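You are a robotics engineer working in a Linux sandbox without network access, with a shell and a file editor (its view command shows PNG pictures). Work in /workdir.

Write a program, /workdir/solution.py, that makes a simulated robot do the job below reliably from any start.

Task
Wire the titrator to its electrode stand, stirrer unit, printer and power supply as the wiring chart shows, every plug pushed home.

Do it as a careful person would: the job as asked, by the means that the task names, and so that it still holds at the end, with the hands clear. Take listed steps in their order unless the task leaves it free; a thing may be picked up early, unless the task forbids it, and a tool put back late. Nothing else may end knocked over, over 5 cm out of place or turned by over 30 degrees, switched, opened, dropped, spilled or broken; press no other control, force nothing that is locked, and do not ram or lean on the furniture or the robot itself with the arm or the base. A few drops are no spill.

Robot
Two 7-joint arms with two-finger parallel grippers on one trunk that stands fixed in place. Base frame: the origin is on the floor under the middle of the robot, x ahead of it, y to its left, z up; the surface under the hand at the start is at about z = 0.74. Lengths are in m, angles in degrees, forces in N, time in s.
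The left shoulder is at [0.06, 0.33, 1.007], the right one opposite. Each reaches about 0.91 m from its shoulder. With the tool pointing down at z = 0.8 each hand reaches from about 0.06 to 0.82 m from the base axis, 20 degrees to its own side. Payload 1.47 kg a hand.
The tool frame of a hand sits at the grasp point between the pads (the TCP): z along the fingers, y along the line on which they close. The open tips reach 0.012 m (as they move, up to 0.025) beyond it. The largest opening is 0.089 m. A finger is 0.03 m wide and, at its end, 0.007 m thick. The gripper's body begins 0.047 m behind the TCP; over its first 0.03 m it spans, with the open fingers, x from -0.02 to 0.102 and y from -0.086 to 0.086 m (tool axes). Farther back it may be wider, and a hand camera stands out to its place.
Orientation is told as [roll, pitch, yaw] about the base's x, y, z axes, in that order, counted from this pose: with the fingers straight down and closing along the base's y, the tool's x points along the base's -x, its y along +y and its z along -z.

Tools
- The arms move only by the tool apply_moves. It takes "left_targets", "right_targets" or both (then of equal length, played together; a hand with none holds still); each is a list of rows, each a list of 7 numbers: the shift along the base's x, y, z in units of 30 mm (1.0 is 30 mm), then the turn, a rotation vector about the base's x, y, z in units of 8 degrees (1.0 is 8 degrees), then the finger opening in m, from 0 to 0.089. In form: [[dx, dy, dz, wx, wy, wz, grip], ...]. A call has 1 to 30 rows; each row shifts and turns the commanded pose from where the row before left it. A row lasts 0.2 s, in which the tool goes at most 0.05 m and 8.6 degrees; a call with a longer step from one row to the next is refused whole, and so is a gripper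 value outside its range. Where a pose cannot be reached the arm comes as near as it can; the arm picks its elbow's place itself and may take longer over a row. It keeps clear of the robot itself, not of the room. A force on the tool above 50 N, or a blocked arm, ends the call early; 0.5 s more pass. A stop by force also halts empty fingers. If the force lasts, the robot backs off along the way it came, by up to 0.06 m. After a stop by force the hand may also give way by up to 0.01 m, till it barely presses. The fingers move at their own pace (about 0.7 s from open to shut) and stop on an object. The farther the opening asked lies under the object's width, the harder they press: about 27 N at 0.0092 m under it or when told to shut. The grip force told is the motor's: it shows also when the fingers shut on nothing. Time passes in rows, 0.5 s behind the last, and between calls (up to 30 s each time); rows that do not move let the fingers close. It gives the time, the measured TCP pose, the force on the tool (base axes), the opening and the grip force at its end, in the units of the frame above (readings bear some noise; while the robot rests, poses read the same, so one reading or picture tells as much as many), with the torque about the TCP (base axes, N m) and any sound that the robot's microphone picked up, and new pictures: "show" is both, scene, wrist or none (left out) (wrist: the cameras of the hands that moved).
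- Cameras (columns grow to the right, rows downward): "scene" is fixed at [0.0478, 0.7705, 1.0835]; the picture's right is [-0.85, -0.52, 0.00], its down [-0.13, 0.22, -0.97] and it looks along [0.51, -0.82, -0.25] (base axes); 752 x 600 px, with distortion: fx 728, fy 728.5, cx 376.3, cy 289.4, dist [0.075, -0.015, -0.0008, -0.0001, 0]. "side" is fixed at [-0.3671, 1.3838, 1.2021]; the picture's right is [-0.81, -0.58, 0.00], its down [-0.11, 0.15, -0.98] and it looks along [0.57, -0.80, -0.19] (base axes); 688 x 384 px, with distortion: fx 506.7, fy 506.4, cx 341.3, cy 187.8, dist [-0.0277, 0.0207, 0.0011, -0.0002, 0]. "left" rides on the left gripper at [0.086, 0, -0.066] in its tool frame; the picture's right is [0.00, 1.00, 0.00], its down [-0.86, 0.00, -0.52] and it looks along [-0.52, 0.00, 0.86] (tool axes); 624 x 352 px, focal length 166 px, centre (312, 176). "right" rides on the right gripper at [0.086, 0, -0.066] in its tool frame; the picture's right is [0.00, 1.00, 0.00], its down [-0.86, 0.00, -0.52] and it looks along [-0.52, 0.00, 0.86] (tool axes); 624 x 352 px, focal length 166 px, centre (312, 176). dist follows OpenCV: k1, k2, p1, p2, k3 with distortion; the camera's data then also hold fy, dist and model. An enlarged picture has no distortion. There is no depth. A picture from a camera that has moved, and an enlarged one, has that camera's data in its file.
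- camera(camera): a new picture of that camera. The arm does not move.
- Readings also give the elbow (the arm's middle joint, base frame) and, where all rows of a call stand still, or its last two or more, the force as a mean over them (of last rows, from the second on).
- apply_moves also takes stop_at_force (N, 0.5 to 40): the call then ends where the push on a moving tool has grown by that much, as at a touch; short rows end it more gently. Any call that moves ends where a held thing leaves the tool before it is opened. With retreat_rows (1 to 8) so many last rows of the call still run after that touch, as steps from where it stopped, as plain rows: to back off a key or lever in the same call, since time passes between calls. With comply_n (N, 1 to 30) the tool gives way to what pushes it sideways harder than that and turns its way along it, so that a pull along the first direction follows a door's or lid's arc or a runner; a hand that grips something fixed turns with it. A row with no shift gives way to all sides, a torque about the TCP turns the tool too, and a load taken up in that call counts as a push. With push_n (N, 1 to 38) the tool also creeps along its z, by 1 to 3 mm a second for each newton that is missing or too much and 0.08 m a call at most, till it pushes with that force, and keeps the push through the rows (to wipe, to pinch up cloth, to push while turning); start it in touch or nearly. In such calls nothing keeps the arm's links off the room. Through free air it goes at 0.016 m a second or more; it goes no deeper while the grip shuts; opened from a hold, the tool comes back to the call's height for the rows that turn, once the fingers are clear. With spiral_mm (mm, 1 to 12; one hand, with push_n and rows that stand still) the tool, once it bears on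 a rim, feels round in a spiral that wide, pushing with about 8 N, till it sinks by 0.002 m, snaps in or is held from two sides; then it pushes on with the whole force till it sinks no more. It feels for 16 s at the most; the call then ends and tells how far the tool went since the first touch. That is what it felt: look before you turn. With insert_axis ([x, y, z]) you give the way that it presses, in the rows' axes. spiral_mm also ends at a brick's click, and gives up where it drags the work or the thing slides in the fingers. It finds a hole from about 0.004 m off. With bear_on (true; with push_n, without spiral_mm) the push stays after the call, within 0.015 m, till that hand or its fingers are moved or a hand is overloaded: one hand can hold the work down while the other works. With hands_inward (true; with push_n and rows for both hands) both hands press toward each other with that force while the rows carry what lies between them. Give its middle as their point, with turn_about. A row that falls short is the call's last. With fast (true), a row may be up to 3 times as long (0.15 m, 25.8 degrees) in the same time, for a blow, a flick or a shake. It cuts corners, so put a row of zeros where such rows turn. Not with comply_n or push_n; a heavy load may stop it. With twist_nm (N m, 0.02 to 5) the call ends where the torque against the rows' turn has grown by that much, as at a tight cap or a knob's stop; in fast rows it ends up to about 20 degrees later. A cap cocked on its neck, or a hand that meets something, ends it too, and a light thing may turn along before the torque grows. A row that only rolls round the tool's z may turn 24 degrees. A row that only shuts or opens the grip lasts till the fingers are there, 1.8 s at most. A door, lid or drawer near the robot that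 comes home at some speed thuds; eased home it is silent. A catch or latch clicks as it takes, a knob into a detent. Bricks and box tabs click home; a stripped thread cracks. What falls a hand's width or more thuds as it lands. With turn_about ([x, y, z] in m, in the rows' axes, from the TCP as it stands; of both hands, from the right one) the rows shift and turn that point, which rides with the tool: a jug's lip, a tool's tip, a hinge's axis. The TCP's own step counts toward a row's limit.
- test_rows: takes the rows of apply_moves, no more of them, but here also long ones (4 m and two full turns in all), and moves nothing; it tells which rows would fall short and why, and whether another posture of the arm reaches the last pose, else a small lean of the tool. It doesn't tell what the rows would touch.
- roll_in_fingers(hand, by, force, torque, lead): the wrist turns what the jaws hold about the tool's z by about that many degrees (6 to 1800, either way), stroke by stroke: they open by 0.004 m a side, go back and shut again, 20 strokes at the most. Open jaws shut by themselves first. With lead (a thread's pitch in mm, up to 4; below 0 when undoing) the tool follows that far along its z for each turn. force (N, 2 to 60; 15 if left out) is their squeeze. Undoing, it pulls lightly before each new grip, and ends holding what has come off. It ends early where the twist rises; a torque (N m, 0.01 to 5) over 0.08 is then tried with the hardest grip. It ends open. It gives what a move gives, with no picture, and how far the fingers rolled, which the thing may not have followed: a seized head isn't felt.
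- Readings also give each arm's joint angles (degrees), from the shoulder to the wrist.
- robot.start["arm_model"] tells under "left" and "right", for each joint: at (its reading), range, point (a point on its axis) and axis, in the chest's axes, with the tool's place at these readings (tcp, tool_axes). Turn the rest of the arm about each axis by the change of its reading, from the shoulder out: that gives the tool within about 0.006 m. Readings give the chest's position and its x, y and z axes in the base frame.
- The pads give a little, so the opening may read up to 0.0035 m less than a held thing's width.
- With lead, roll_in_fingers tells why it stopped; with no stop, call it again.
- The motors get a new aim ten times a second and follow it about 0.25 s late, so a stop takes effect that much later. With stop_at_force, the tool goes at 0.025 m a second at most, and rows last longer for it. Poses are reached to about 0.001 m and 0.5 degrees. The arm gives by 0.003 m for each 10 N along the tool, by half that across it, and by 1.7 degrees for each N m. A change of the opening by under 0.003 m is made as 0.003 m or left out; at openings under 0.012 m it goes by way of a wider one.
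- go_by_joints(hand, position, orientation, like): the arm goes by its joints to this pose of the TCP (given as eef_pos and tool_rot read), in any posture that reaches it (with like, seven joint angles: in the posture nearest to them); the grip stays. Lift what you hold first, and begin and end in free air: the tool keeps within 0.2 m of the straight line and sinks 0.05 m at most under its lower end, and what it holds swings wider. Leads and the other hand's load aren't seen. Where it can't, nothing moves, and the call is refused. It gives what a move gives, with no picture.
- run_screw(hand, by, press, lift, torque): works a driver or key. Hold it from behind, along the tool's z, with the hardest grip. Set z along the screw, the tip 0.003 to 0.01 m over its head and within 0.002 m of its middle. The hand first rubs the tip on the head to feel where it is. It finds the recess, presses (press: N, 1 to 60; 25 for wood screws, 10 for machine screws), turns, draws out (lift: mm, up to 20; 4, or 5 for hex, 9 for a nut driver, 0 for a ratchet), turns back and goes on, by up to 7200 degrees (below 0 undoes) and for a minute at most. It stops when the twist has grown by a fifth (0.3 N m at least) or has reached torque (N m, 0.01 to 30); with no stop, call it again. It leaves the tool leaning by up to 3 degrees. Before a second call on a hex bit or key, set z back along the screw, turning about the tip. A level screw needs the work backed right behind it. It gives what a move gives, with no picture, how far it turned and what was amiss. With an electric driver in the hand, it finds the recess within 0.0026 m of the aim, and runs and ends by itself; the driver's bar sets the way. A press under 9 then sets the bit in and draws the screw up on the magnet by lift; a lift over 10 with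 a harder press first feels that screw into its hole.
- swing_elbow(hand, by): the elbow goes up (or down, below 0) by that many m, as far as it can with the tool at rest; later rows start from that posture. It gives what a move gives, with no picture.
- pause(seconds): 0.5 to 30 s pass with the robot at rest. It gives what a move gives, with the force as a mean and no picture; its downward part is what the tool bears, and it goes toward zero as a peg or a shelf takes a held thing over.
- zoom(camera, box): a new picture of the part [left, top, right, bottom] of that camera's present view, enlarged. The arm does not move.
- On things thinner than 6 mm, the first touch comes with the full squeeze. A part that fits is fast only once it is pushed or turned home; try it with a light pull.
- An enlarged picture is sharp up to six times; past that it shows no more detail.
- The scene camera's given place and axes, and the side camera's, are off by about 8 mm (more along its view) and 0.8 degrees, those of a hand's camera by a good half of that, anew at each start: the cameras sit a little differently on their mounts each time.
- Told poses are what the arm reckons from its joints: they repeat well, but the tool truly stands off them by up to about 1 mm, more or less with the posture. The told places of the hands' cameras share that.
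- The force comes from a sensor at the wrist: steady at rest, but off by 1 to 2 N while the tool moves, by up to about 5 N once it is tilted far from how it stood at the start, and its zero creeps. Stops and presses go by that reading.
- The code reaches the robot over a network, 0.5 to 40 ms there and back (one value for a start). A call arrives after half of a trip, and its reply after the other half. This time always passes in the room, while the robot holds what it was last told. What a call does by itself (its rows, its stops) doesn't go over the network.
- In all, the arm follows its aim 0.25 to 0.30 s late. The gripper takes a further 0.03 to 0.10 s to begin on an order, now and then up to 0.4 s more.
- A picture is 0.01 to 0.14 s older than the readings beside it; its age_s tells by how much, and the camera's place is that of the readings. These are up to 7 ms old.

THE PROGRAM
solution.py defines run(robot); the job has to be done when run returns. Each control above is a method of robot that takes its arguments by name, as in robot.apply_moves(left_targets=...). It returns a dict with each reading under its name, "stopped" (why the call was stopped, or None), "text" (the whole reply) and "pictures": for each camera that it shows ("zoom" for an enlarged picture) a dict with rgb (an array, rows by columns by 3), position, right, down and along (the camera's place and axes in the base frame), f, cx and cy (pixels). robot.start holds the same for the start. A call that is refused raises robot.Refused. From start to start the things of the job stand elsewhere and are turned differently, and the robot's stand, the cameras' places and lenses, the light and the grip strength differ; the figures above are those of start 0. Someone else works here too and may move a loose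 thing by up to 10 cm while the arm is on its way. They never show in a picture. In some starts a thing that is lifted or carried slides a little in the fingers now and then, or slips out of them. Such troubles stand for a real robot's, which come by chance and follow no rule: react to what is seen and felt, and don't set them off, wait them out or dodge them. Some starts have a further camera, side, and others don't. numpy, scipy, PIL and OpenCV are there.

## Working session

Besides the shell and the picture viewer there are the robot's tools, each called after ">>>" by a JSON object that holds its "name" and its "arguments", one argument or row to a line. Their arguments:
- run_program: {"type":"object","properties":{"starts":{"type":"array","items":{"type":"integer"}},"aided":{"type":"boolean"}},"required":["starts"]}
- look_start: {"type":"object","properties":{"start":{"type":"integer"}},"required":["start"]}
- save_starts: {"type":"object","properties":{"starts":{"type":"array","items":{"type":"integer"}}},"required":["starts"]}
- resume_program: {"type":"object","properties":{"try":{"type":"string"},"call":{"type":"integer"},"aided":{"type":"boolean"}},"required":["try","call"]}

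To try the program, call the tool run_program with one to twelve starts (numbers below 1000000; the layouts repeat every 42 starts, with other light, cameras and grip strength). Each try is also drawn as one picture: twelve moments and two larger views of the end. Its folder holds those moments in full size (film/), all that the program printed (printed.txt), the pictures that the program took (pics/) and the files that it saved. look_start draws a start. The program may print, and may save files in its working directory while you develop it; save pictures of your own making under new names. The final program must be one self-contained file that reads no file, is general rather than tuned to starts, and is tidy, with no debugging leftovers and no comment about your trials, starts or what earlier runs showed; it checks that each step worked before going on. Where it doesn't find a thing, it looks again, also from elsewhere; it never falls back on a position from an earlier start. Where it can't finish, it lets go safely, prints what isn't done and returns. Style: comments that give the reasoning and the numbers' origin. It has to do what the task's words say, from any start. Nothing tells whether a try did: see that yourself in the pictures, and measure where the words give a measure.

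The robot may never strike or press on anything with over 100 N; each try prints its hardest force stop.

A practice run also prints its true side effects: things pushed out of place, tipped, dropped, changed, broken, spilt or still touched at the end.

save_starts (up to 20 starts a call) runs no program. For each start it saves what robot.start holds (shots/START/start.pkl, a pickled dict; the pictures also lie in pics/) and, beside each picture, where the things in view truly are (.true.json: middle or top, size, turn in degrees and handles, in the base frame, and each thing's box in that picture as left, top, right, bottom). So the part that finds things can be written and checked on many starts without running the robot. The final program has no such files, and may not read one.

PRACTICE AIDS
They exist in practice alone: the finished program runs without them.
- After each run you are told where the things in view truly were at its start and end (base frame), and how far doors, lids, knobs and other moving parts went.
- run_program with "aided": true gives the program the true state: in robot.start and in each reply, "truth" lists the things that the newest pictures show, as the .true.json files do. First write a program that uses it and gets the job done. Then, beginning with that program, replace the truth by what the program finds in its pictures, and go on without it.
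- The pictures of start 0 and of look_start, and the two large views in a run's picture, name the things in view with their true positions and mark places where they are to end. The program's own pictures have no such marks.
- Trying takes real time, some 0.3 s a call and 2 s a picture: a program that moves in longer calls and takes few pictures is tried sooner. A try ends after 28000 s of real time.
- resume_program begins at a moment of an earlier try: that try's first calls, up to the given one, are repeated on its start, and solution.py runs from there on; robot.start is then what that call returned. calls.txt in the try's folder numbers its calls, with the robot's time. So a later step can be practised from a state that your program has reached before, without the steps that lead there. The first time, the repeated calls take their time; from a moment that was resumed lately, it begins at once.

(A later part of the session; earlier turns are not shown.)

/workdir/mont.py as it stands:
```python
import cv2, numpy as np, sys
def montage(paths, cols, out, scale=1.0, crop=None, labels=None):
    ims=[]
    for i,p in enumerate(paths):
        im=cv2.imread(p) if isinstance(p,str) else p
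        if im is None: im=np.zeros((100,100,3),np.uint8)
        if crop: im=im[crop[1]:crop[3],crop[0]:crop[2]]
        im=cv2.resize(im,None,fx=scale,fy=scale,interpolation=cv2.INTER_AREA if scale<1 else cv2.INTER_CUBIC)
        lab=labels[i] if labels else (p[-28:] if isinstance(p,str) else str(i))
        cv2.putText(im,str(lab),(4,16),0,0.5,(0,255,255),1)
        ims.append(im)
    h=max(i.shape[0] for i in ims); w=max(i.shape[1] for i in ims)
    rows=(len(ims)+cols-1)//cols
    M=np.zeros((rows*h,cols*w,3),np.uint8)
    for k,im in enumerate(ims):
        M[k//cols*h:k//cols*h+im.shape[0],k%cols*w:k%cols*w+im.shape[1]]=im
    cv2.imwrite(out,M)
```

```bash
cd /workdir && cat dev/ev.py dev/rp.py dev/x2.py; ls runs; cat runs/014_start16/dbg.txt
```

```text
"""summary of a batch: python3 dev/ev.py 011"""
import sys,glob,re,pickle,numpy as np
TOT={'red':54,'yellow':53,'blue':49,'black':50}
PORT={'red':('electrode stand',0),'yellow':('stirrer unit',2),'blue':('printer',4),'black':('power supply',5)}
for run in sorted(glob.glob('runs/%s_start*'%sys.argv[1]),key=lambda r:int(r.split('start')[1])):
    try: T=open(run+'/dbg.txt').read()
    except OSError: print(run,'no dbg'); continue
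    log=pickle.load(open(run+'/calls.pkl','rb')); res={}
    for n,kw,r in log:
        tr=r.get('truth') if isinstance(r,dict) else None
        if not tr: continue
        for c,(u,k) in PORT.items():
            for name,off in((u,0),('titrator',(2.5-k)*36.7)):
                U=[t for t in tr if t['name']==name]; P=[t for t in tr if t['name']==c+' plug']
                if U and P:
                    a=np.radians(U[0]['yaw']+90); R=np.array([[np.cos(a),np.sin(a)],[-np.sin(a),np.cos(a)]])
                    d=min((R@(np.array(p['centre'][:2])-U[0]['centre'][:2])*1e3+[70+TOT[c]/2-(TOT[c]-42),-off] for p in P),key=np.linalg.norm)
                    if np.linalg.norm(d)<30: res[c,name]=d[0]
    print(run[5:],'connects',T.count('CONNECT'),T.strip().split('\n')[-1],'home',' '.join('%.0f'%v for v in res.values()),'|',open(run+'/printed.txt').read().strip().replace('\n',' / ')[-400:])
    ent=re.findall(r'\[(\d+)\] entry \[(.*?)\] (\d+) direct (\d+)',T)
    e=['%s:%s(%s/%s)'%(i,x.replace('.','').replace(' ',','),a,b) for i,x,a,b in ent if int(b)>10]
    if e: print('    entries',' '.join(e))
    for l in T.split('\n'):
        if 'TROUBLE' in l or 'pushed False' in l: print('   ',l[:110])
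"""offline access to a recorded run"""
import sys,glob,pickle,time; sys.path.insert(0,'dev'); sys.path.insert(0,'.')
import p1_vision as V
from p1_vision import *
from mont import montage
np.set_printoptions(precision=2,suppress=True,linewidth=220)
def fmt(p): return '%s %s' % (p.p * 1e3, Rotation.from_matrix(p.R).as_rotvec(degrees=True))
def tface(t): return level([*t['centre'][:2],BENCH+.046],t['yaw']+90).moved([-.07,0,0])
class Rec:
    def __init__(s,run):
        if not run.startswith('runs/'): run='runs/'+run
        s.run=run; s.log=pickle.load(open(run+'/calls.pkl','rb')); s.mount={}
        for h in('left','right'):
            s.mount[h]=CAMERA
            idx=[i for i,(n,kw,r) in enumerate(s.log) if n=='zoom' and kw['camera']==h][:2]
            if idx: s.mount[h]=calibrate([s.view(i) for i in idx])[0]
    def st(s,i):
        while not(isinstance(s.log[i][2],dict) and 'left_grip_width' in s.log[i][2]): i-=1
        return s.log[i][2]
    def pics(s): return [i for i,(n,kw,r) in enumerate(s.log) if n in('zoom','camera')]
    def view(s,i):
        n,kw,r=s.log[i]; h=kw['camera']
        return View(r['pictures']['zoom' if n=='zoom' else h],s.mount[h],s.st(i)[h+'_grip_width'])
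    def truth(s,i,name): return [t for t in s.log[i][2].get('truth') or [] if t['name']==name]
def img(v,s=1): return cv2.resize(v.rgb[...,::-1].astype(np.uint8),None,fx=s,fy=s,interpolation=cv2.INTER_CUBIC)
def draw(v,c,pose,im,col=(0,255,0),s=1):
    for cloud in PARTS[c]:
        h=cv2.convexHull((v.project(pose(cloud))*s+(s-1)/2).astype(np.float32))
        cv2.polylines(im,[(h*16).round().astype(np.int32)],True,col,1,cv2.LINE_AA,4)
def drawface(v,n,pose,im,col=(255,0,255),s=1):
    for pts in (along_lines(rectangle(0,*label_frame(n),2.5))[0],hole_outlines(n)[0]):
        for u in v.project(pose(pts))*s+(s-1)/2: cv2.circle(im,tuple((u*16).round().astype(int)),12,col,-1,cv2.LINE_AA,4)
if __name__=='__main__':
    R=Rec(sys.argv[1]); idx=eval(sys.argv[2]) if len(sys.argv)>2 else R.pics(); sc=float(sys.argv[3]) if len(sys.argv)>3 else 1
    idx=[i for i in idx if i in R.pics()]
    montage([img(R.view(i)) for i in idx],int(3/sc),'v/m1.png',sc,labels=idx)

_survey = Job.survey
def survey(self):
    _survey(self)
    for socket in sorted(SOCKETS, key=lambda s: (self.hands_for(s)[0].side, self.port(s).p[1])):
        self.inspect(socket)
Job.survey = survey
004_start0
005_start0
006_start0
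007_start0
007_start10
007_start14
007_start22
007_start43
007_start9
008_start0
008_start10
008_start9
009_start0
009_start10
009_start14
009_start9
010_start0
011_start0
011_start13
011_start16
011_start19
011_start22
011_start3
011_start5
011_start9
012_start16
013_start3
014_start16
[3] left wound False [49. -59. -45. 123. -39. 104. -169.] None
[8] left calibrated 0.84 [2.5 7.1 13.2|0.3 -0.2 0.3]
[13] right wound False [58. -68. -45. 122. -44. 111. -162.] None
[23] right calibrated 0.83 [0.1 7.2 2.2|-0.5 -0.2 0.2]
[26] survey sti 0.85 [524.0 305.6 786.0|0.0 0.0 0.0] pri 0.82 [518.0 -93.1 786.0|0.0 0.0 0.0] tit 0.75 [518.0 100.6 786.0|0.0 0.0 0.0] pow 0.63 [491.8 -230.4 786.0|0.0 0.0 6.0] ele 0.63 [496.7 434.3 786.0|0.0 0.0 -6.0]
[29] face titrator 0.70 fit [-5.8 0.3 4.2|-0.2 -0.2 1.3] 0.99
[29] inspect yel>tit -1.03 1.00
[31] face titrator 0.80 fit [1.0 5.5 -1.3|0.3 0.2 0.5] 0.99
[31] inspect red>tit -0.00 0.00
[33] face titrator 0.81 fit [-0.7 -4.0 1.1|-0.2 -0.1 -0.2] 0.99
[33] inspect red>tit -0.00 0.00
[35] face stirrer unit 0.87 fit [-5.3 0.5 3.0|0.1 0.1 0.1] 1.00
[35] inspect yel>sti 15.74 0.10
[37] face stirrer unit 0.89 fit [-0.0 -2.3 -0.3|-0.0 -0.1 -0.3] 1.00
[37] inspect yel>sti 15.59 0.13
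[39] face electrode stand 0.73 fit [-4.4 -1.3 1.8|-0.0 0.0 3.8] 1.00
[39] inspect red>ele -0.30 1.00
[42] face power supply 0.69 fit [-0.4 1.5 0.4|0.0 0.1 -1.9] 1.00
[42] inspect bla>pow -0.91 0.75
[44] face printer 0.86 fit [-2.6 0.5 1.0|0.1 0.3 1.6] 1.00
[44] inspect blu>pri 4.65 0.16
[46] face printer 0.89 fit [0.0 -0.9 0.2|-0.2 -0.0 -0.4] 1.00
[46] inspect blu>pri -0.00 0.00
[48] face titrator 0.79 fit [-2.7 -2.2 -1.6|0.3 0.0 0.4] 1.00
[48] inspect bla>tit 4.06 0.09
[50] face titrator 0.85 fit [0.8 -2.7 -0.8|-0.1 0.1 -0.2] 1.00
[50] inspect bla>tit 4.13 0.10
[52] face titrator 0.82 fit [-0.7 3.7 0.8|0.1 -0.0 0.3] 1.00
[52] inspect blu>tit -0.00 0.00
[54] face titrator 0.81 fit [-0.2 -2.2 -0.8|-0.1 0.0 -0.2] 1.00
[54] inspect blu>tit -0.00 0.00
[58] plugs red 0.82 [471.3 71.6 746.5|0.0 0.0 -30.0] 24 0.64 [473.0 69.0 746.5|0.0 0.0 -30.0] 46
[58] plugs yellow 0.68 [402.0 368.0 746.5|0.0 0.0 60.0] 46
[58] plugs blue 0.79 [430.3 -110.4 746.5|0.0 0.0 10.0] 46 0.77 [439.3 -165.4 746.5|0.0 0.0 10.0] 46
[58] plugs black 0.62 [453.3 56.6 746.5|0.0 0.0 -30.0] 20 0.48 [457.0 57.0 746.5|0.0 0.0 -40.0] 22 0.42 [428.0 84.0 746.5|0.0 0.0 140.0] 4
[58] plan 0.42 bla>tit red>tit blu>tit blu>pri yel>sti
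[58] CONNECT red>tit [471.3 71.6 746.5|0.0 0.0 -30.0] failures 0 wound 0
[62] above 0.88 [2.8 -0.3 0.0|0.0 0.0 1.0] 0.98
[62] entry None None direct 489 solid 221
[66] DRAW left red>tit [471.3 71.6 746.5|0.0 0.0 -30.0] wound 0 at 14 cost 109 [361.2 164.2 765.0|0.0 0.0 84.0]
[68] down [-0.3 0.7 0.4|-0.1 0.0 -0.4] True
[69] pinched 3.00
[70] drawn [297.8 194.5 769.4|0.0 0.2 83.9] 3.00 None
[73] TROUBLE there is no room beside the red plug
[77] plugs red 0.71 [426.0 83.9 746.5|0.0 0.0 -10.0] 20 0.56 [426.9 84.7 746.5|0.0 0.0 -10.0] 46
[77] plugs yellow 0.78 [403.9 367.7 746.5|0.0 0.0 70.0] 46 0.45 [427.9 79.7 746.5|-0.0 -0.0 -160.0] 11
[77] plugs blue 0.79 [430.0 -110.1 746.5|0.0 0.0 10.0] 46 0.77 [439.0 -164.1 746.5|0.0 0.0 10.0] 46
[77] plugs black 0.63 [417.0 61.9 746.5|0.0 0.0 -20.0] 8
[77] plan 0.02 red>tit bla>tit blu>tit blu>pri yel>sti
[77] CONNECT red>tit [426.0 83.9 746.5|0.0 0.0 -10.0] failures 1 wound 0
[81] above 0.71 [2.2 -1.3 0.0|0.0 0.0 -5.8] 0.89
[81] entry None None direct 705 solid 173
[85] DRAW left red>tit [426.0 83.9 746.5|0.0 0.0 -10.0] wound 0 at 8 cost 188 [331.2 117.9 765.0|0.0 0.0 120.0]
[87] down [-1.4 -0.0 4.2|0.0 0.0 -0.2] True
[88] pinched 1.10
[89] drawn [314.8 122.4 781.3|-0.2 -0.0 120.0] 1.10 stopped in row 5 (left hand): the force on the tool changed by as much as was asked; the commanded pose now lies on the row's line, as far along as the tool got
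[92] TROUBLE there is no room beside the red plug
[96] plugs red 0.74 [426.0 81.7 746.5|0.0 0.0 -20.0] 21 0.56 [427.9 81.9 746.5|0.0 0.0 -20.0] 46
[96] plugs yellow 0.78 [403.9 366.9 746.5|0.0 0.0 70.0] 46 0.41 [418.9 82.9 746.5|-0.0 -0.0 -170.0] 12
[96] plugs blue 0.79 [430.0 -110.3 746.5|0.0 0.0 10.0] 46 0.77 [439.0 -164.3 746.5|0.0 0.0 10.0] 46
[96] plugs black 0.60 [419.0 60.7 746.5|0.0 0.0 -20.0] 8
[96] plan 0.02 red>tit bla>tit blu>tit blu>pri yel>sti
[96] CONNECT red>tit [426.0 81.7 746.5|0.0 0.0 -20.0] failures 2 wound 0
[99] DRAW left red>tit [426.0 81.7 746.5|0.0 0.0 -20.0] wound 0 at 9 cost 231 [329.1 128.0 765.0|0.0 0.0 108.0]
[101] down [-0.3 -0.1 0.4|0.0 0.1 -0.1] True
[102] pinched 3.70
[103] drawn [310.2 133.8 778.4|-0.1 0.1 108.1] 3.70 stopped in row 5 (left hand): the force on the tool changed by as much as was asked; the commanded pose now lies on the row's line, as far along as the tool got
[106] TROUBLE the red plug lies badly
[110] plugs red 0.71 [414.6 82.6 746.5|0.0 0.0 -20.0] 19 0.64 [417.9 81.8 746.5|0.0 0.0 -20.0] 46
[110] plugs yellow 0.81 [406.9 329.8 746.5|0.0 0.0 90.0] 46
[110] plugs blue 0.78 [429.6 -110.4 746.5|0.0 0.0 10.0] 46 0.76 [438.6 -164.4 746.5|0.0 0.0 10.0] 46
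[110] plugs black 0.45 [391.6 70.6 746.5|0.0 0.0 -20.0] 6 0.45 [382.9 84.8 746.5|0.0 0.0 130.0] 18 0.41 [394.9 70.8 746.5|0.0 0.0 -40.0] 6
[110] plan 0.01 red>tit bla>tit blu>tit blu>pri yel>sti
[110] CONNECT blu>tit [429.6 -110.4 746.5|0.0 0.0 10.0] failures 0 wound 0
[114] above 0.92 [2.7 0.3 0.0|0.0 0.0 -0.9] 1.00
[114] entry [0. 0. 30.] 0 direct 0 solid 0
[117] hover [-1.4 -0.1 0.0|0.0 0.0 0.5] 1.00
[119] down [0.3 -0.2 0.1|-0.1 -0.3 0.3] False
[120] width 15.90 [8.7 0.0 -20.6|0.0 0.0 0.0]
[123] hold 15.90 [7.5 0.1 -20.7|-0.0 0.3 -0.1] 1.00
[125] face titrator 0.82 fit [0.8 -1.1 0.2|-0.0 0.1 0.1] 1.00
[128] hold 15.90 [7.5 0.0 -20.7|-0.0 0.5 -0.1] 1.00
[128] lineup face [0.2 2.2 -2.4|-0.0 -0.1 0.0] 0.95
[130] touch [2.49 -0.52 -0.7] [-0.89 0.33 -0.2]
[131] push [4. 0.33 -0.46] [-4.42 -0.46 -1.5] 
[132] push [4.38 0.38 -0.51] [-7.55 -1.35 -0.7] 
[133] push [4.63 0.19 -0.56] [-10.3 -2.86 1.4] 
[134] push [6.16 0.15 -0.71] [-11.51 -3.13 0.5] 
[135] push [7.2 0.28 -0.86] [-16. -2.78 1.1] 
[136] push [11.07 0.08 -0.65] [-12.34 -1.1 -0.2] SNAP
[137] push [11.09 0.05 -0.59] [-3.87 3.93 -3.2] 
[137] pushed True 12.34 slid 1.59
[144] plugs red 0.64 [418.1 80.3 746.5|0.0 0.0 -20.0] 46
[144] plugs yellow 0.82 [406.1 328.3 746.5|0.0 0.0 90.0] 46
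[144] plugs blue 0.81 [444.1 -159.5 746.5|0.0 0.0 -40.0] 46
[144] plugs black
[144] plan 0.81 yel>sti red>tit blu>pri
[144] CONNECT yel>sti [406.1 328.3 746.5|0.0 0.0 90.0] failures 0 wound 0
[148] above 0.87 [1.2 -0.2 0.0|0.0 0.0 3.5] 1.00
[148] entry [0. 0. 30.] 0 direct 0 solid 0
[151] hover [4.2 5.4 0.0|0.0 0.0 0.1] 0.93
[153] down [0.6 0.1 -0.4|-0.1 -0.0 0.1] False
[154] width 15.90 [8.5 -0.0 -20.1|0.0 0.0 0.0]
[157] hold 15.90 [7.8 -0.1 -19.9|-0.1 -0.7 0.2] 0.95
[159] face stirrer unit 0.91 fit [-0.0 -0.3 0.1|0.0 -0.0 0.4] 1.00
[162] hold 15.90 [7.5 0.1 -19.6|-0.1 -0.1 0.2] 0.54
[162] lineup face [0.3 2.0 -2.7|-0.0 0.1 -0.0] 1.00
[166] touch [2.08 0.38 -0.75] [-0.6 0.1 -0.1]
[167] push [3.78 0.13 -0.55] [-5.8 0.62 0.2] 
[168] push [6.02 0.53 -0.79] [-5. -0.78 -0.4] 
[169] push [7.55 0.25 -0.71] [-10.6 1.14 2.] 
[170] push [8.28 0.13 -0.92] [-13.6 0.95 3.1] 
[171] push [12.88 0.38 -0.65] [-8.4 -0.27 -0.9] SNAP
[172] push [12.89 0.35 -0.58] [-1.41 -2.29 -4.9] 
[172] pushed True 8.40 slid -0.61
[179] plugs red 0.55 [429.9 75.9 746.5|0.0 0.0 -20.0] 46 0.46 [425.4 77.8 746.5|0.0 0.0 160.0] 11
[179] plugs yellow
[179] plugs blue 0.78 [444.4 -155.2 746.5|0.0 0.0 -40.0] 46
[179] plugs black 0.60 [417.4 57.8 746.5|0.0 0.0 -30.0] 7
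[179] plan 0.00 red>tit bla>tit blu>pri
[179] CONNECT bla>tit [417.4 57.8 746.5|0.0 0.0 -30.0] failures 0 wound 0
[183] above 0.60 [-1.6 4.1 0.0|0.0 0.0 -0.4] 0.63
[183] entry None None direct 525 solid 70
[187] DRAW right bla>tit [417.4 57.8 746.5|0.0 0.0 -30.0] wound 0 at 9 cost 38 [334.3 77.5 765.0|-0.0 -0.0 -104.0]
[189] down [0.9 0.2 0.2|-0.0 0.3 0.0] True
[190] pinched 3.00
[191] drawn [276.8 80.0 777.0|-0.1 -0.2 -103.9] 3.00 stopped in row 9 (right hand): the force on the tool changed by as much as was asked; the commanded pose now lies on the row's line, as far along as the tool got
[194] TROUBLE there is no room beside the black plug
[198] plugs red 0.88 [303.4 44.8 746.5|-0.0 -0.0 -100.0] 15 0.74 [305.4 41.6 746.5|-0.0 -0.0 -100.0] 46
[198] plugs yellow
[198] plugs blue 0.75 [445.4 -156.2 746.5|0.0 0.0 -50.0] 46
[198] plugs black 0.69 [289.4 97.8 746.5|0.0 0.0 130.0] 8 0.55 [286.4 105.6 746.5|0.0 0.0 130.0] 7
[198] plan 0.00 red>tit blu>pri bla>tit
[198] CONNECT blu>pri [445.4 -156.2 746.5|0.0 0.0 -50.0] failures 0 wound 0
[202] above 0.87 [-0.1 1.6 0.0|0.0 0.0 -3.5] 1.00
[202] entry [0. 0. 30.] 0 direct 0 solid 0
[205] hover [0.5 -4.6 0.0|0.0 0.0 -0.1] 1.00
[207] down [-0.1 0.1 -0.4|0.1 -0.2 0.1] False
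[208] width 15.90 [9.1 -0.0 -20.0|0.0 0.0 0.0]
[211] hold 15.90 [8.9 -0.0 -20.1|-0.0 0.4 -0.0] 1.00
[213] face printer 0.83 fit [0.0 1.6 -0.4|0.2 -0.0 0.5] 0.99
[216] hold 15.90 [8.8 0.1 -20.0|-0.0 0.7 -0.1] 1.00
[216] lineup face [-0.8 -1.3 -1.3|-0.1 -0.2 -0.0] 0.74
[220] touch [1.47 -0.42 -0.56] [-0.89 0.23 -0.3]
[221] push [3.11 0. -0.67] [-5.2 0.15 1.] 
[222] push [3.72 0.16 -0.5] [-7.7 0.22 -0.2] 
[223] push [4.89 0.35 -0.66] [-9.5 -0.03 0.2] 
[224] push [5.71 0.54 -0.79] [-12.22 -0.56 0.8] 
[225] push [10.11 0.3 -0.63] [-8.18 0.83 -0.2] SNAP
[226] push [10.17 0.37 -0.62] [-1.03 2.63 -2.2] 
[226] pushed True 8.18 slid 0.67
[233] plugs red 0.90 [301.8 44.4 746.5|-0.0 -0.0 -100.0] 15 0.75 [305.7 42.6 746.5|-0.0 -0.0 -100.0] 46
[233] plugs yellow
[233] plugs blue
[233] plugs black 0.68 [287.8 97.4 746.5|0.0 0.0 130.0] 8 0.56 [286.7 105.6 746.5|0.0 0.0 130.0] 7
[233] plan 0.00 red>tit bla>tit
[233] CONNECT bla>tit [287.8 97.4 746.5|0.0 0.0 130.0] failures 1 wound 0
[237] above 0.62 [-0.7 -5.5 0.0|0.0 0.0 19.7] 0.70
[237] entry [36. 0. 30.] 9 direct 252 solid 0
[240] hover [8.5 2.7 0.0|0.0 0.0 0.7] 0.63
[242] down [-0.3 -0.2 0.1|0.3 -0.2 0.2] False
[243] width 15.90 [10.2 -0.0 -23.0|0.0 0.0 0.0]
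[246] hold 15.90 [7.6 -0.1 -22.3|0.0 -1.8 0.0] 0.83
[248] face titrator 0.72 fit [-0.3 -4.3 4.2|0.0 -0.0 -0.0] 1.00
[251] hold 15.90 [7.5 -0.1 -22.2|-0.0 -1.9 0.2] 0.53
[251] lineup face [0.9 1.6 -3.2|-0.1 0.1 0.4] 0.92
[253] touch [0.82 0.39 -0.62] [0.21 0.29 0.]
[254] push [2.53 0.21 -0.53] [-3.84 1.65 2.] 
[255] push [3.42 0.36 -0.58] [-5.95 1.53 1.2] 
[256] push [4.47 0.34 -0.63] [-7.45 1.49 1.4] 
[257] push [4.92 0.37 -0.58] [-9.32 2.26 1.1] 
[258] push [5.6 0.24 -0.58] [-11.26 1.14 1.8] 
[259] push [6.25 0.05 -0.83] [-14.61 2.57 2.7] 
[260] push [10.3 0.26 -0.62] [-10.67 1.01 -0.6] SNAP
[261] push [10.32 0.29 -0.56] [-2.62 -3. -4.2] 
[261] pushed True 10.67 slid -0.18
[268] plugs red 0.87 [404.6 27.3 746.5|-0.0 -0.0 -90.0] 21 0.77 [408.3 26.1 746.5|-0.0 -0.0 -90.0] 46
[268] plugs yellow
[268] plugs blue
[268] plugs black
[268] plan 0.00 red>tit
[268] CONNECT red>tit [404.6 27.3 746.5|-0.0 -0.0 -90.0] failures 3 wound 0
[272] above 0.85 [-0.8 0.9 0.0|0.0 0.0 5.7] 0.93
[272] entry [12. 0. 30.] 0 direct 10 solid 0
[275] hover [2.8 -5.0 0.0|0.0 0.0 0.3] 0.88
[277] down [-0.8 0.9 -0.7|-0.1 -0.4 -0.2] False
[278] width 15.90 [9.7 -0.0 -19.9|0.0 0.0 0.0]
[285] TROUBLE the red plug has to be taken anew
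[289] plugs red 0.83 [420.9 51.6 746.5|0.0 0.0 -50.0] 19 0.65 [423.9 48.8 746.5|0.0 0.0 -50.0] 46
[289] plugs yellow
[289] plugs blue
[289] plugs black
[289] plan 0.00 red>tit
[289] CONNECT red>tit [420.9 51.6 746.5|0.0 0.0 -50.0] failures 4 wound 0
[293] above 0.90 [1.8 1.1 0.0|0.0 0.0 2.3] 0.97
[293] entry [0. -32. 30.] 0 direct 201 solid 0
[296] hover [1.5 -3.2 0.0|0.0 0.0 0.4] 0.75
[298] down [-0.2 0.6 0.5|0.3 0.2 0.1] False
[302] TROUBLE the fingers missed the red plug
[306] plugs red 0.63 [447.1 76.6 746.5|0.0 0.0 -30.0] 19 0.59 [451.5 77.3 746.5|0.0 0.0 -20.0] 46
[306] plugs yellow
[306] plugs blue
[306] plugs black
[306] plan 0.00 red>tit
[306] CONNECT red>tit [447.1 76.6 746.5|0.0 0.0 -30.0] failures 5 wound 0
[309] DRAW left red>tit [447.1 76.6 746.5|0.0 0.0 -30.0] wound 2 at 5 cost 185 [380.3 108.1 765.0|0.0 0.0 138.0]
[311] down [-0.5 0.8 4.4|-0.2 0.3 -0.2] True
[312] pinched 4.10
[313] drawn [376.3 109.7 781.2|-0.5 -0.2 137.9] 3.70 stopped in row 4 (left hand): the force on the tool changed by as much as was asked; the commanded pose now lies on the row's line, as far along as the tool got
[316] TROUBLE the red plug lies badly
[320] plugs red 0.85 [430.2 56.3 746.5|0.0 0.0 -50.0] 19 0.63 [429.5 55.2 746.5|0.0 0.0 -50.0] 46
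[320] plugs yellow
[320] plugs blue
[320] plugs black
[320] plan 0.00 red>tit
[320] CONNECT red>tit [430.2 56.3 746.5|0.0 0.0 -50.0] failures 6 wound 0
[324] above 0.81 [3.6 0.5 0.0|0.0 0.0 3.1] 0.90
[324] entry [0. -32. 30.] 0 direct 186 solid 0
[327] hover [0.4 -3.5 0.0|0.0 0.0 1.2] 0.66
[329] down [0.4 -1.0 8.0|0.0 0.0 -0.2] True
[331] TROUBLE the fingers met something beside the red plug
[335] plugs red 0.73 [445.0 78.3 746.5|0.0 0.0 -30.0] 19 0.52 [450.0 79.2 746.5|0.0 0.0 -10.0] 46
[335] plugs yellow
[335] plugs blue
[335] plugs black
[335] plan 0.00 red>tit
[335] CONNECT red>tit [445.0 78.3 746.5|0.0 0.0 -30.0] failures 7 wound 0
[339] above 0.78 [3.4 0.9 0.0|0.0 0.0 7.9] 0.87
[339] entry [24. 0. 23.] 112 direct 229 solid 0
[342] hover [-0.2 -1.3 0.0|0.0 0.0 0.3] 0.66
[344] down [25.1 -0.7 8.3|-0.3 -0.4 0.1] True
[346] TROUBLE the fingers met something beside the red plug
[350] plugs red 0.65 [448.1 79.2 746.5|0.0 0.0 -20.0] 19 0.52 [449.9 80.0 746.5|0.0 0.0 -10.0] 46
[350] plugs yellow
[350] plugs blue
[350] plugs black
[350] plan 0.00 red>tit
[350] CONNECT red>tit [448.1 79.2 746.5|0.0 0.0 -20.0] failures 8 wound 0
[353] DRAW left red>tit [448.1 79.2 746.5|0.0 0.0 -20.0] wound 13 at 27 cost 192 [359.4 316.7 765.0|0.0 0.0 104.0]
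[355] down [-0.3 -0.8 4.0|-0.3 0.1 0.0] True
[356] pinched 3.30
[357] drawn [302.2 441.8 773.2|0.3 0.2 104.0] 3.30 None
[360] TROUBLE the red plug lies badly
[364] plugs red 0.74 [358.9 161.4 746.5|0.0 0.0 -70.0] 5 0.69 [361.3 158.8 746.5|0.0 0.0 -70.0] 46
[364] plugs yellow
[364] plugs blue
[364] plugs black
[364] plan 0.00 red>tit
[364] CONNECT red>tit [358.9 161.4 746.5|0.0 0.0 -70.0] failures 9 wound 0
[368] above 0.77 [3.2 -0.9 0.0|0.0 0.0 -3.8] 0.51
[368] entry [0. 0. 30.] 22 direct 22 solid 0
[371] hover [3.1 -2.2 0.0|0.0 0.0 7.8] 0.28
[373] down [0.5 0.6 -0.7|0.4 -0.2 0.3] False
[375] width 15.90 [8.4 -0.0 -22.3|0.0 0.0 0.0]
[378] hold 15.90 [14.2 -0.1 -21.2|-0.0 -7.6 0.0] 0.90
[380] face titrator 0.69 fit [1.0 8.2 2.7|0.3 0.1 -0.0] 0.94
[383] hold 15.90 [13.8 -0.1 -21.0|-0.0 -7.9 0.1] 0.79
[383] lineup face [0.0 0.0 0.0|-0.2 -0.1 0.0] 0.00
[387] face titrator 0.73 fit [-0.8 0.0 0.5|-0.3 -0.1 -0.6] 0.99
[390] hold 15.90 [13.6 -0.1 -20.9|-0.1 -8.4 0.1] 0.79
[390] lineup face [0.2 -1.4 -3.6|0.1 0.0 -0.1] 1.00
[392] touch [4.29 -0.66 -0.72] [0.09 -0.2 -0.3]
[393] push [5.95 0.48 -1.18] [-4.72 3.03 -0.6] 
[394] push [6.62 0.25 -1.12] [-6.67 1.18 -1.1] 
[395] push [7.58 0.19 -1.19] [-11.12 3.21 0.7] 
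[396] push [8.2 0.24 -1.42] [-13.56 1.67 1.] 
[397] push [9.08 0.41 -1.59] [-14.78 0.91 -0.6] 
[398] push [9.38 0.42 -1.59] [-23.03 2.73 2.] 
[399] push [13.24 1.43 -2.42] [-19.67 1.54 -2.1] 
[400] push [15.05 1.51 -2.92] [-23.81 3.56 0.7] 
[401] push [18.49 2.82 -3.32] [-20.54 2.56 -2.] 
[402] push [20.71 3.63 -3.52] [-23.82 3.16 -0.6] 
[403] push [21.54 3.67 -4.05] [-28.33 3.08 0.4] 
[404] push [22.81 3.57 -4.22] [-27.96 1.67 -0.2] 
[405] push [27.63 3.36 -3.97] [-23.76 1.65 -3.7] SNAP
[406] push [27.26 3.5 -3.9] [-1.16 -5.67 -8.6] 
[406] pushed True 23.76 slid 12.76
[411] face titrator 0.69 fit [-7.7 1.6 3.4|0.1 -0.0 -2.0] 0.95
[411] inspect yel>tit 0.04 1.00
[413] face titrator 0.69 fit [-0.6 2.8 0.3|-0.2 0.1 -0.0] 0.99
[413] inspect red>tit -0.45 1.00
[415] face stirrer unit 0.59 fit [0.1 1.8 2.0|-0.0 -0.0 -0.1] 1.00
[415] inspect yel>sti -0.37 1.00
[417] face electrode stand 0.71 fit [-0.6 0.1 0.1|0.0 0.0 0.2] 1.00
[417] inspect red>ele -0.55 1.00
[420] face power supply 0.67 fit [0.5 0.3 0.5|-0.0 -0.1 -0.2] 1.00
[420] inspect bla>pow 0.78 0.69
[422] face printer 0.73 fit [2.3 1.8 1.6|0.1 0.2 -0.0] 1.00
[422] inspect blu>pri 0.96 0.93
[424] face titrator 0.69 fit [-2.3 -4.6 -1.0|0.2 -0.1 0.2] 1.00
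[424] inspect bla>tit -0.91 0.73
[426] face titrator 0.70 fit [-0.1 0.9 -0.7|0.0 0.1 0.0] 1.00
[426] inspect blu>tit 1.86 0.85
calls 428 real 1248
```

View /workdir/start0/pics/000_scene.png

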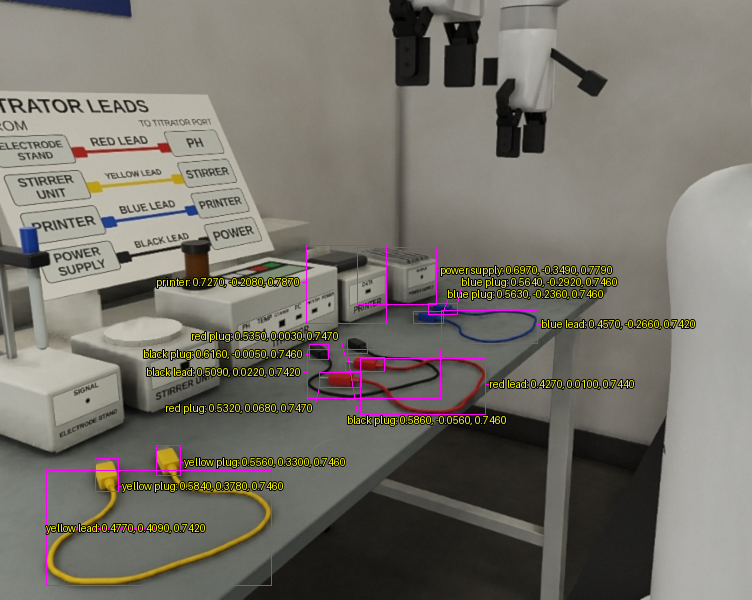

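```bash
cd /workdir && sed -n 336,450p dev/p1_vision.py; rm -f v/m1.png; python3 dev/rp.py 014_start16 "range(50,135)" 1
```

```text
def face_drawing(name):
    """The ink on a face: its lettering and holes, as seen from the front."""
    unit, fine = UNITS[name], 8
    scale = fine / FACE_CELL
    ink = np.zeros((len(FACE_ROWS) * fine, int((unit.width - 14) / FACE_CELL) * fine), np.float32)

    def patch(left, up, width, height):
        column = round(ink.shape[1] / 2 - (left + width / 2) * scale)
        row = round((FACE_ROWS[0] - up - height / 2) * scale + fine / 2)
        return ink[row:row + round(height * scale), column:column + round(width * scale)]

    def write(text, left, up, size):
        sheet = np.zeros((80, 50 * len(text)), np.uint8)
        cv2.putText(sheet, text, (10, 65), cv2.FONT_HERSHEY_SIMPLEX, 2, 1, 8)
        x, y, w, h = cv2.boundingRect(sheet)
        place = patch(left, up, *size)
        place[:] = 0.8 * cv2.resize(sheet[y:y + h, x:x + w].astype(np.float32), place.shape[::-1],
                                    interpolation=cv2.INTER_AREA)

    write(name.upper(), 0, -23.3, unit.letters)
    for port, left in zip(unit.ports, port_offsets(name)):
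        write(port.name, left, label_frame(name)[2] - 5.2, port.letters)
        hole = TIPS[port.fits].hole
        place = patch(left, 0, 2 * hole[0], 2 * hole[-1])
        rows, columns = np.ogrid[-1:1:place.shape[0] * 1j, -1:1:place.shape[1] * 1j]
        place[:] = 1 if len(hole) == 2 else rows ** 2 + columns ** 2 <= 1
    ink = cv2.resize(ink, None, fx=1 / fine, fy=1 / fine, interpolation=cv2.INTER_AREA)
    return cv2.GaussianBlur(ink, (0, 0), 1.0)


DRAWINGS = {name: face_drawing(name) for name in UNITS}


Sighting = namedtuple("Sighting", "score name pose view")


def search_faces(view, names, around, depth, width, turn):
    """Slides the faces' drawings over upright planes near the pose `around`.

    The planes lie up to `depth` before and behind it and are turned by up to
    `turn` degrees; a face may lie `width` to either side. Gives every fair match.
    """
    blur = max(0.6 * FACE_CELL * view.pixels_per_mm(around.p), 0.3)
    size = 2 * int(8 * view.pixels_per_mm(around.p)) + 3  # wider than any hole is high
    paper = cv2.morphologyEx(cv2.GaussianBlur(view.grey, (0, 0), 1), cv2.MORPH_CLOSE, np.ones((size, size)))
    shown = 1 - in_the_way(view, around.p)
    ink = (1 - view.grey / np.maximum(paper, 20)) * shown
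    layers = cv2.GaussianBlur(np.dstack([ink, shown]).astype(np.float32), (0, 0), blur)
    half = width / MM + max(UNITS[name].width for name in names) / 2
    lefts = np.arange(half, -half, -FACE_CELL)
    intrinsic = np.array([[view.f, 0, view.centre[0]], [0, view.f, view.centre[1]], [0, 0, 1]])
    cells = np.array([[0, 0, 0], [-FACE_CELL, 0, half], [0, -FACE_CELL, FACE_ROWS[0]]]) * MM
    sightings = []
    for heading in np.arange(-turn, turn + 0.1, 3):
        span = depth + width * np.sin(np.radians(abs(heading)))
        for ahead in np.arange(-span, span + MM, 3 * MM):
            plane = around.moved(turn=[0, 0, heading]).moved([ahead, 0, 0])
            seen = view.camera.inverse() @ plane
            if (plane.p - view.camera.p) @ plane.R[:, 0] < 0.06:
                continue
            homography = intrinsic @ (seen.R @ cells + np.outer(seen.p, [0, 0, 1]))
            strip, free = cv2.split(cv2.warpPerspective(layers, homography, (len(lefts), len(FACE_ROWS)),
                                                        flags=cv2.INTER_LINEAR | cv2.WARP_INVERSE_MAP))
            # A faint stripe keeps plain surfaces from correlating by their grain.
            strip[:, ::2] += 0.05
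            for name in names:
                scores = cv2.matchTemplate(strip, DRAWINGS[name], cv2.TM_CCOEFF_NORMED)
                if scores.max() < 0.35:
                    continue
                # Ink that is hidden cannot match: make up for it, for up to 40 % of it.
                energy = DRAWINGS[name] ** 2
                scores /= np.sqrt(np.maximum(cv2.matchTemplate(free, energy / energy.sum(), cv2.TM_CCORR), 0.6))
                for k in np.flatnonzero((scores > 0.5) & (scores == cv2.dilate(scores, np.ones((1, 21))))):
                    left = half - (k + (DRAWINGS[name].shape[1] - 1) / 2) * FACE_CELL
                    sightings.append(Sighting(scores[0, k], name, plane.moved([0, left * MM, 0]), view))
    return sightings


def name_faces(sightings):
    """The small units look alike: the best match gets its name and its place, then the next best."""
    named = {}
    for new in sorted(sightings, key=lambda sighting: -sighting.score):
        room = [abs(new.pose.p[1] - old.pose.p[1]) / MM - 0.35 * (UNITS[new.name].width + UNITS[name].width)
                for name, old in named.items()]
        if new.name not in named and min(room, default=1) > 0:
            named[new.name] = new
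    return named


def rectangle(middle, half, low, high, spacing):
    """The four sides of a rectangle on a face, short of the corners, as lines."""
    corners = np.array([[0, middle - half, low], [0, middle + half, low],
                        [0, middle + half, high], [0, middle - half, high]])
    return [(a + 0.12 * (b - a), b + 0.12 * (a - b), int(length(b - a) / spacing) + 2)
            for a, b in zip(corners, np.roll(corners, -1, 0))]


def hole_outlines(name):
    lines = []
    for port, left in zip(UNITS[name].ports, port_offsets(name)):
        hole = TIPS[port.fits].hole
        if len(hole) == 2:
            lines += rectangle(left, hole[0], -hole[1], hole[1], 3)
            continue
        for angle in np.arange(12) * np.pi / 6:
            rim = np.array([0, left + hole[0] * np.cos(angle), hole[0] * np.sin(angle)])
            lines.append((rim, rim + [0, -np.sin(angle), np.cos(angle)], 1))
    return along_lines(lines)


def fit_face(view, name, guess, off_mm, hidden=(), known=False):
    """Refines a face's pose on its printed frame and its holes; gives it and the fit's quality.

    The guess may be `off_mm` wrong; `hidden` lists the corner points of things in the
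```

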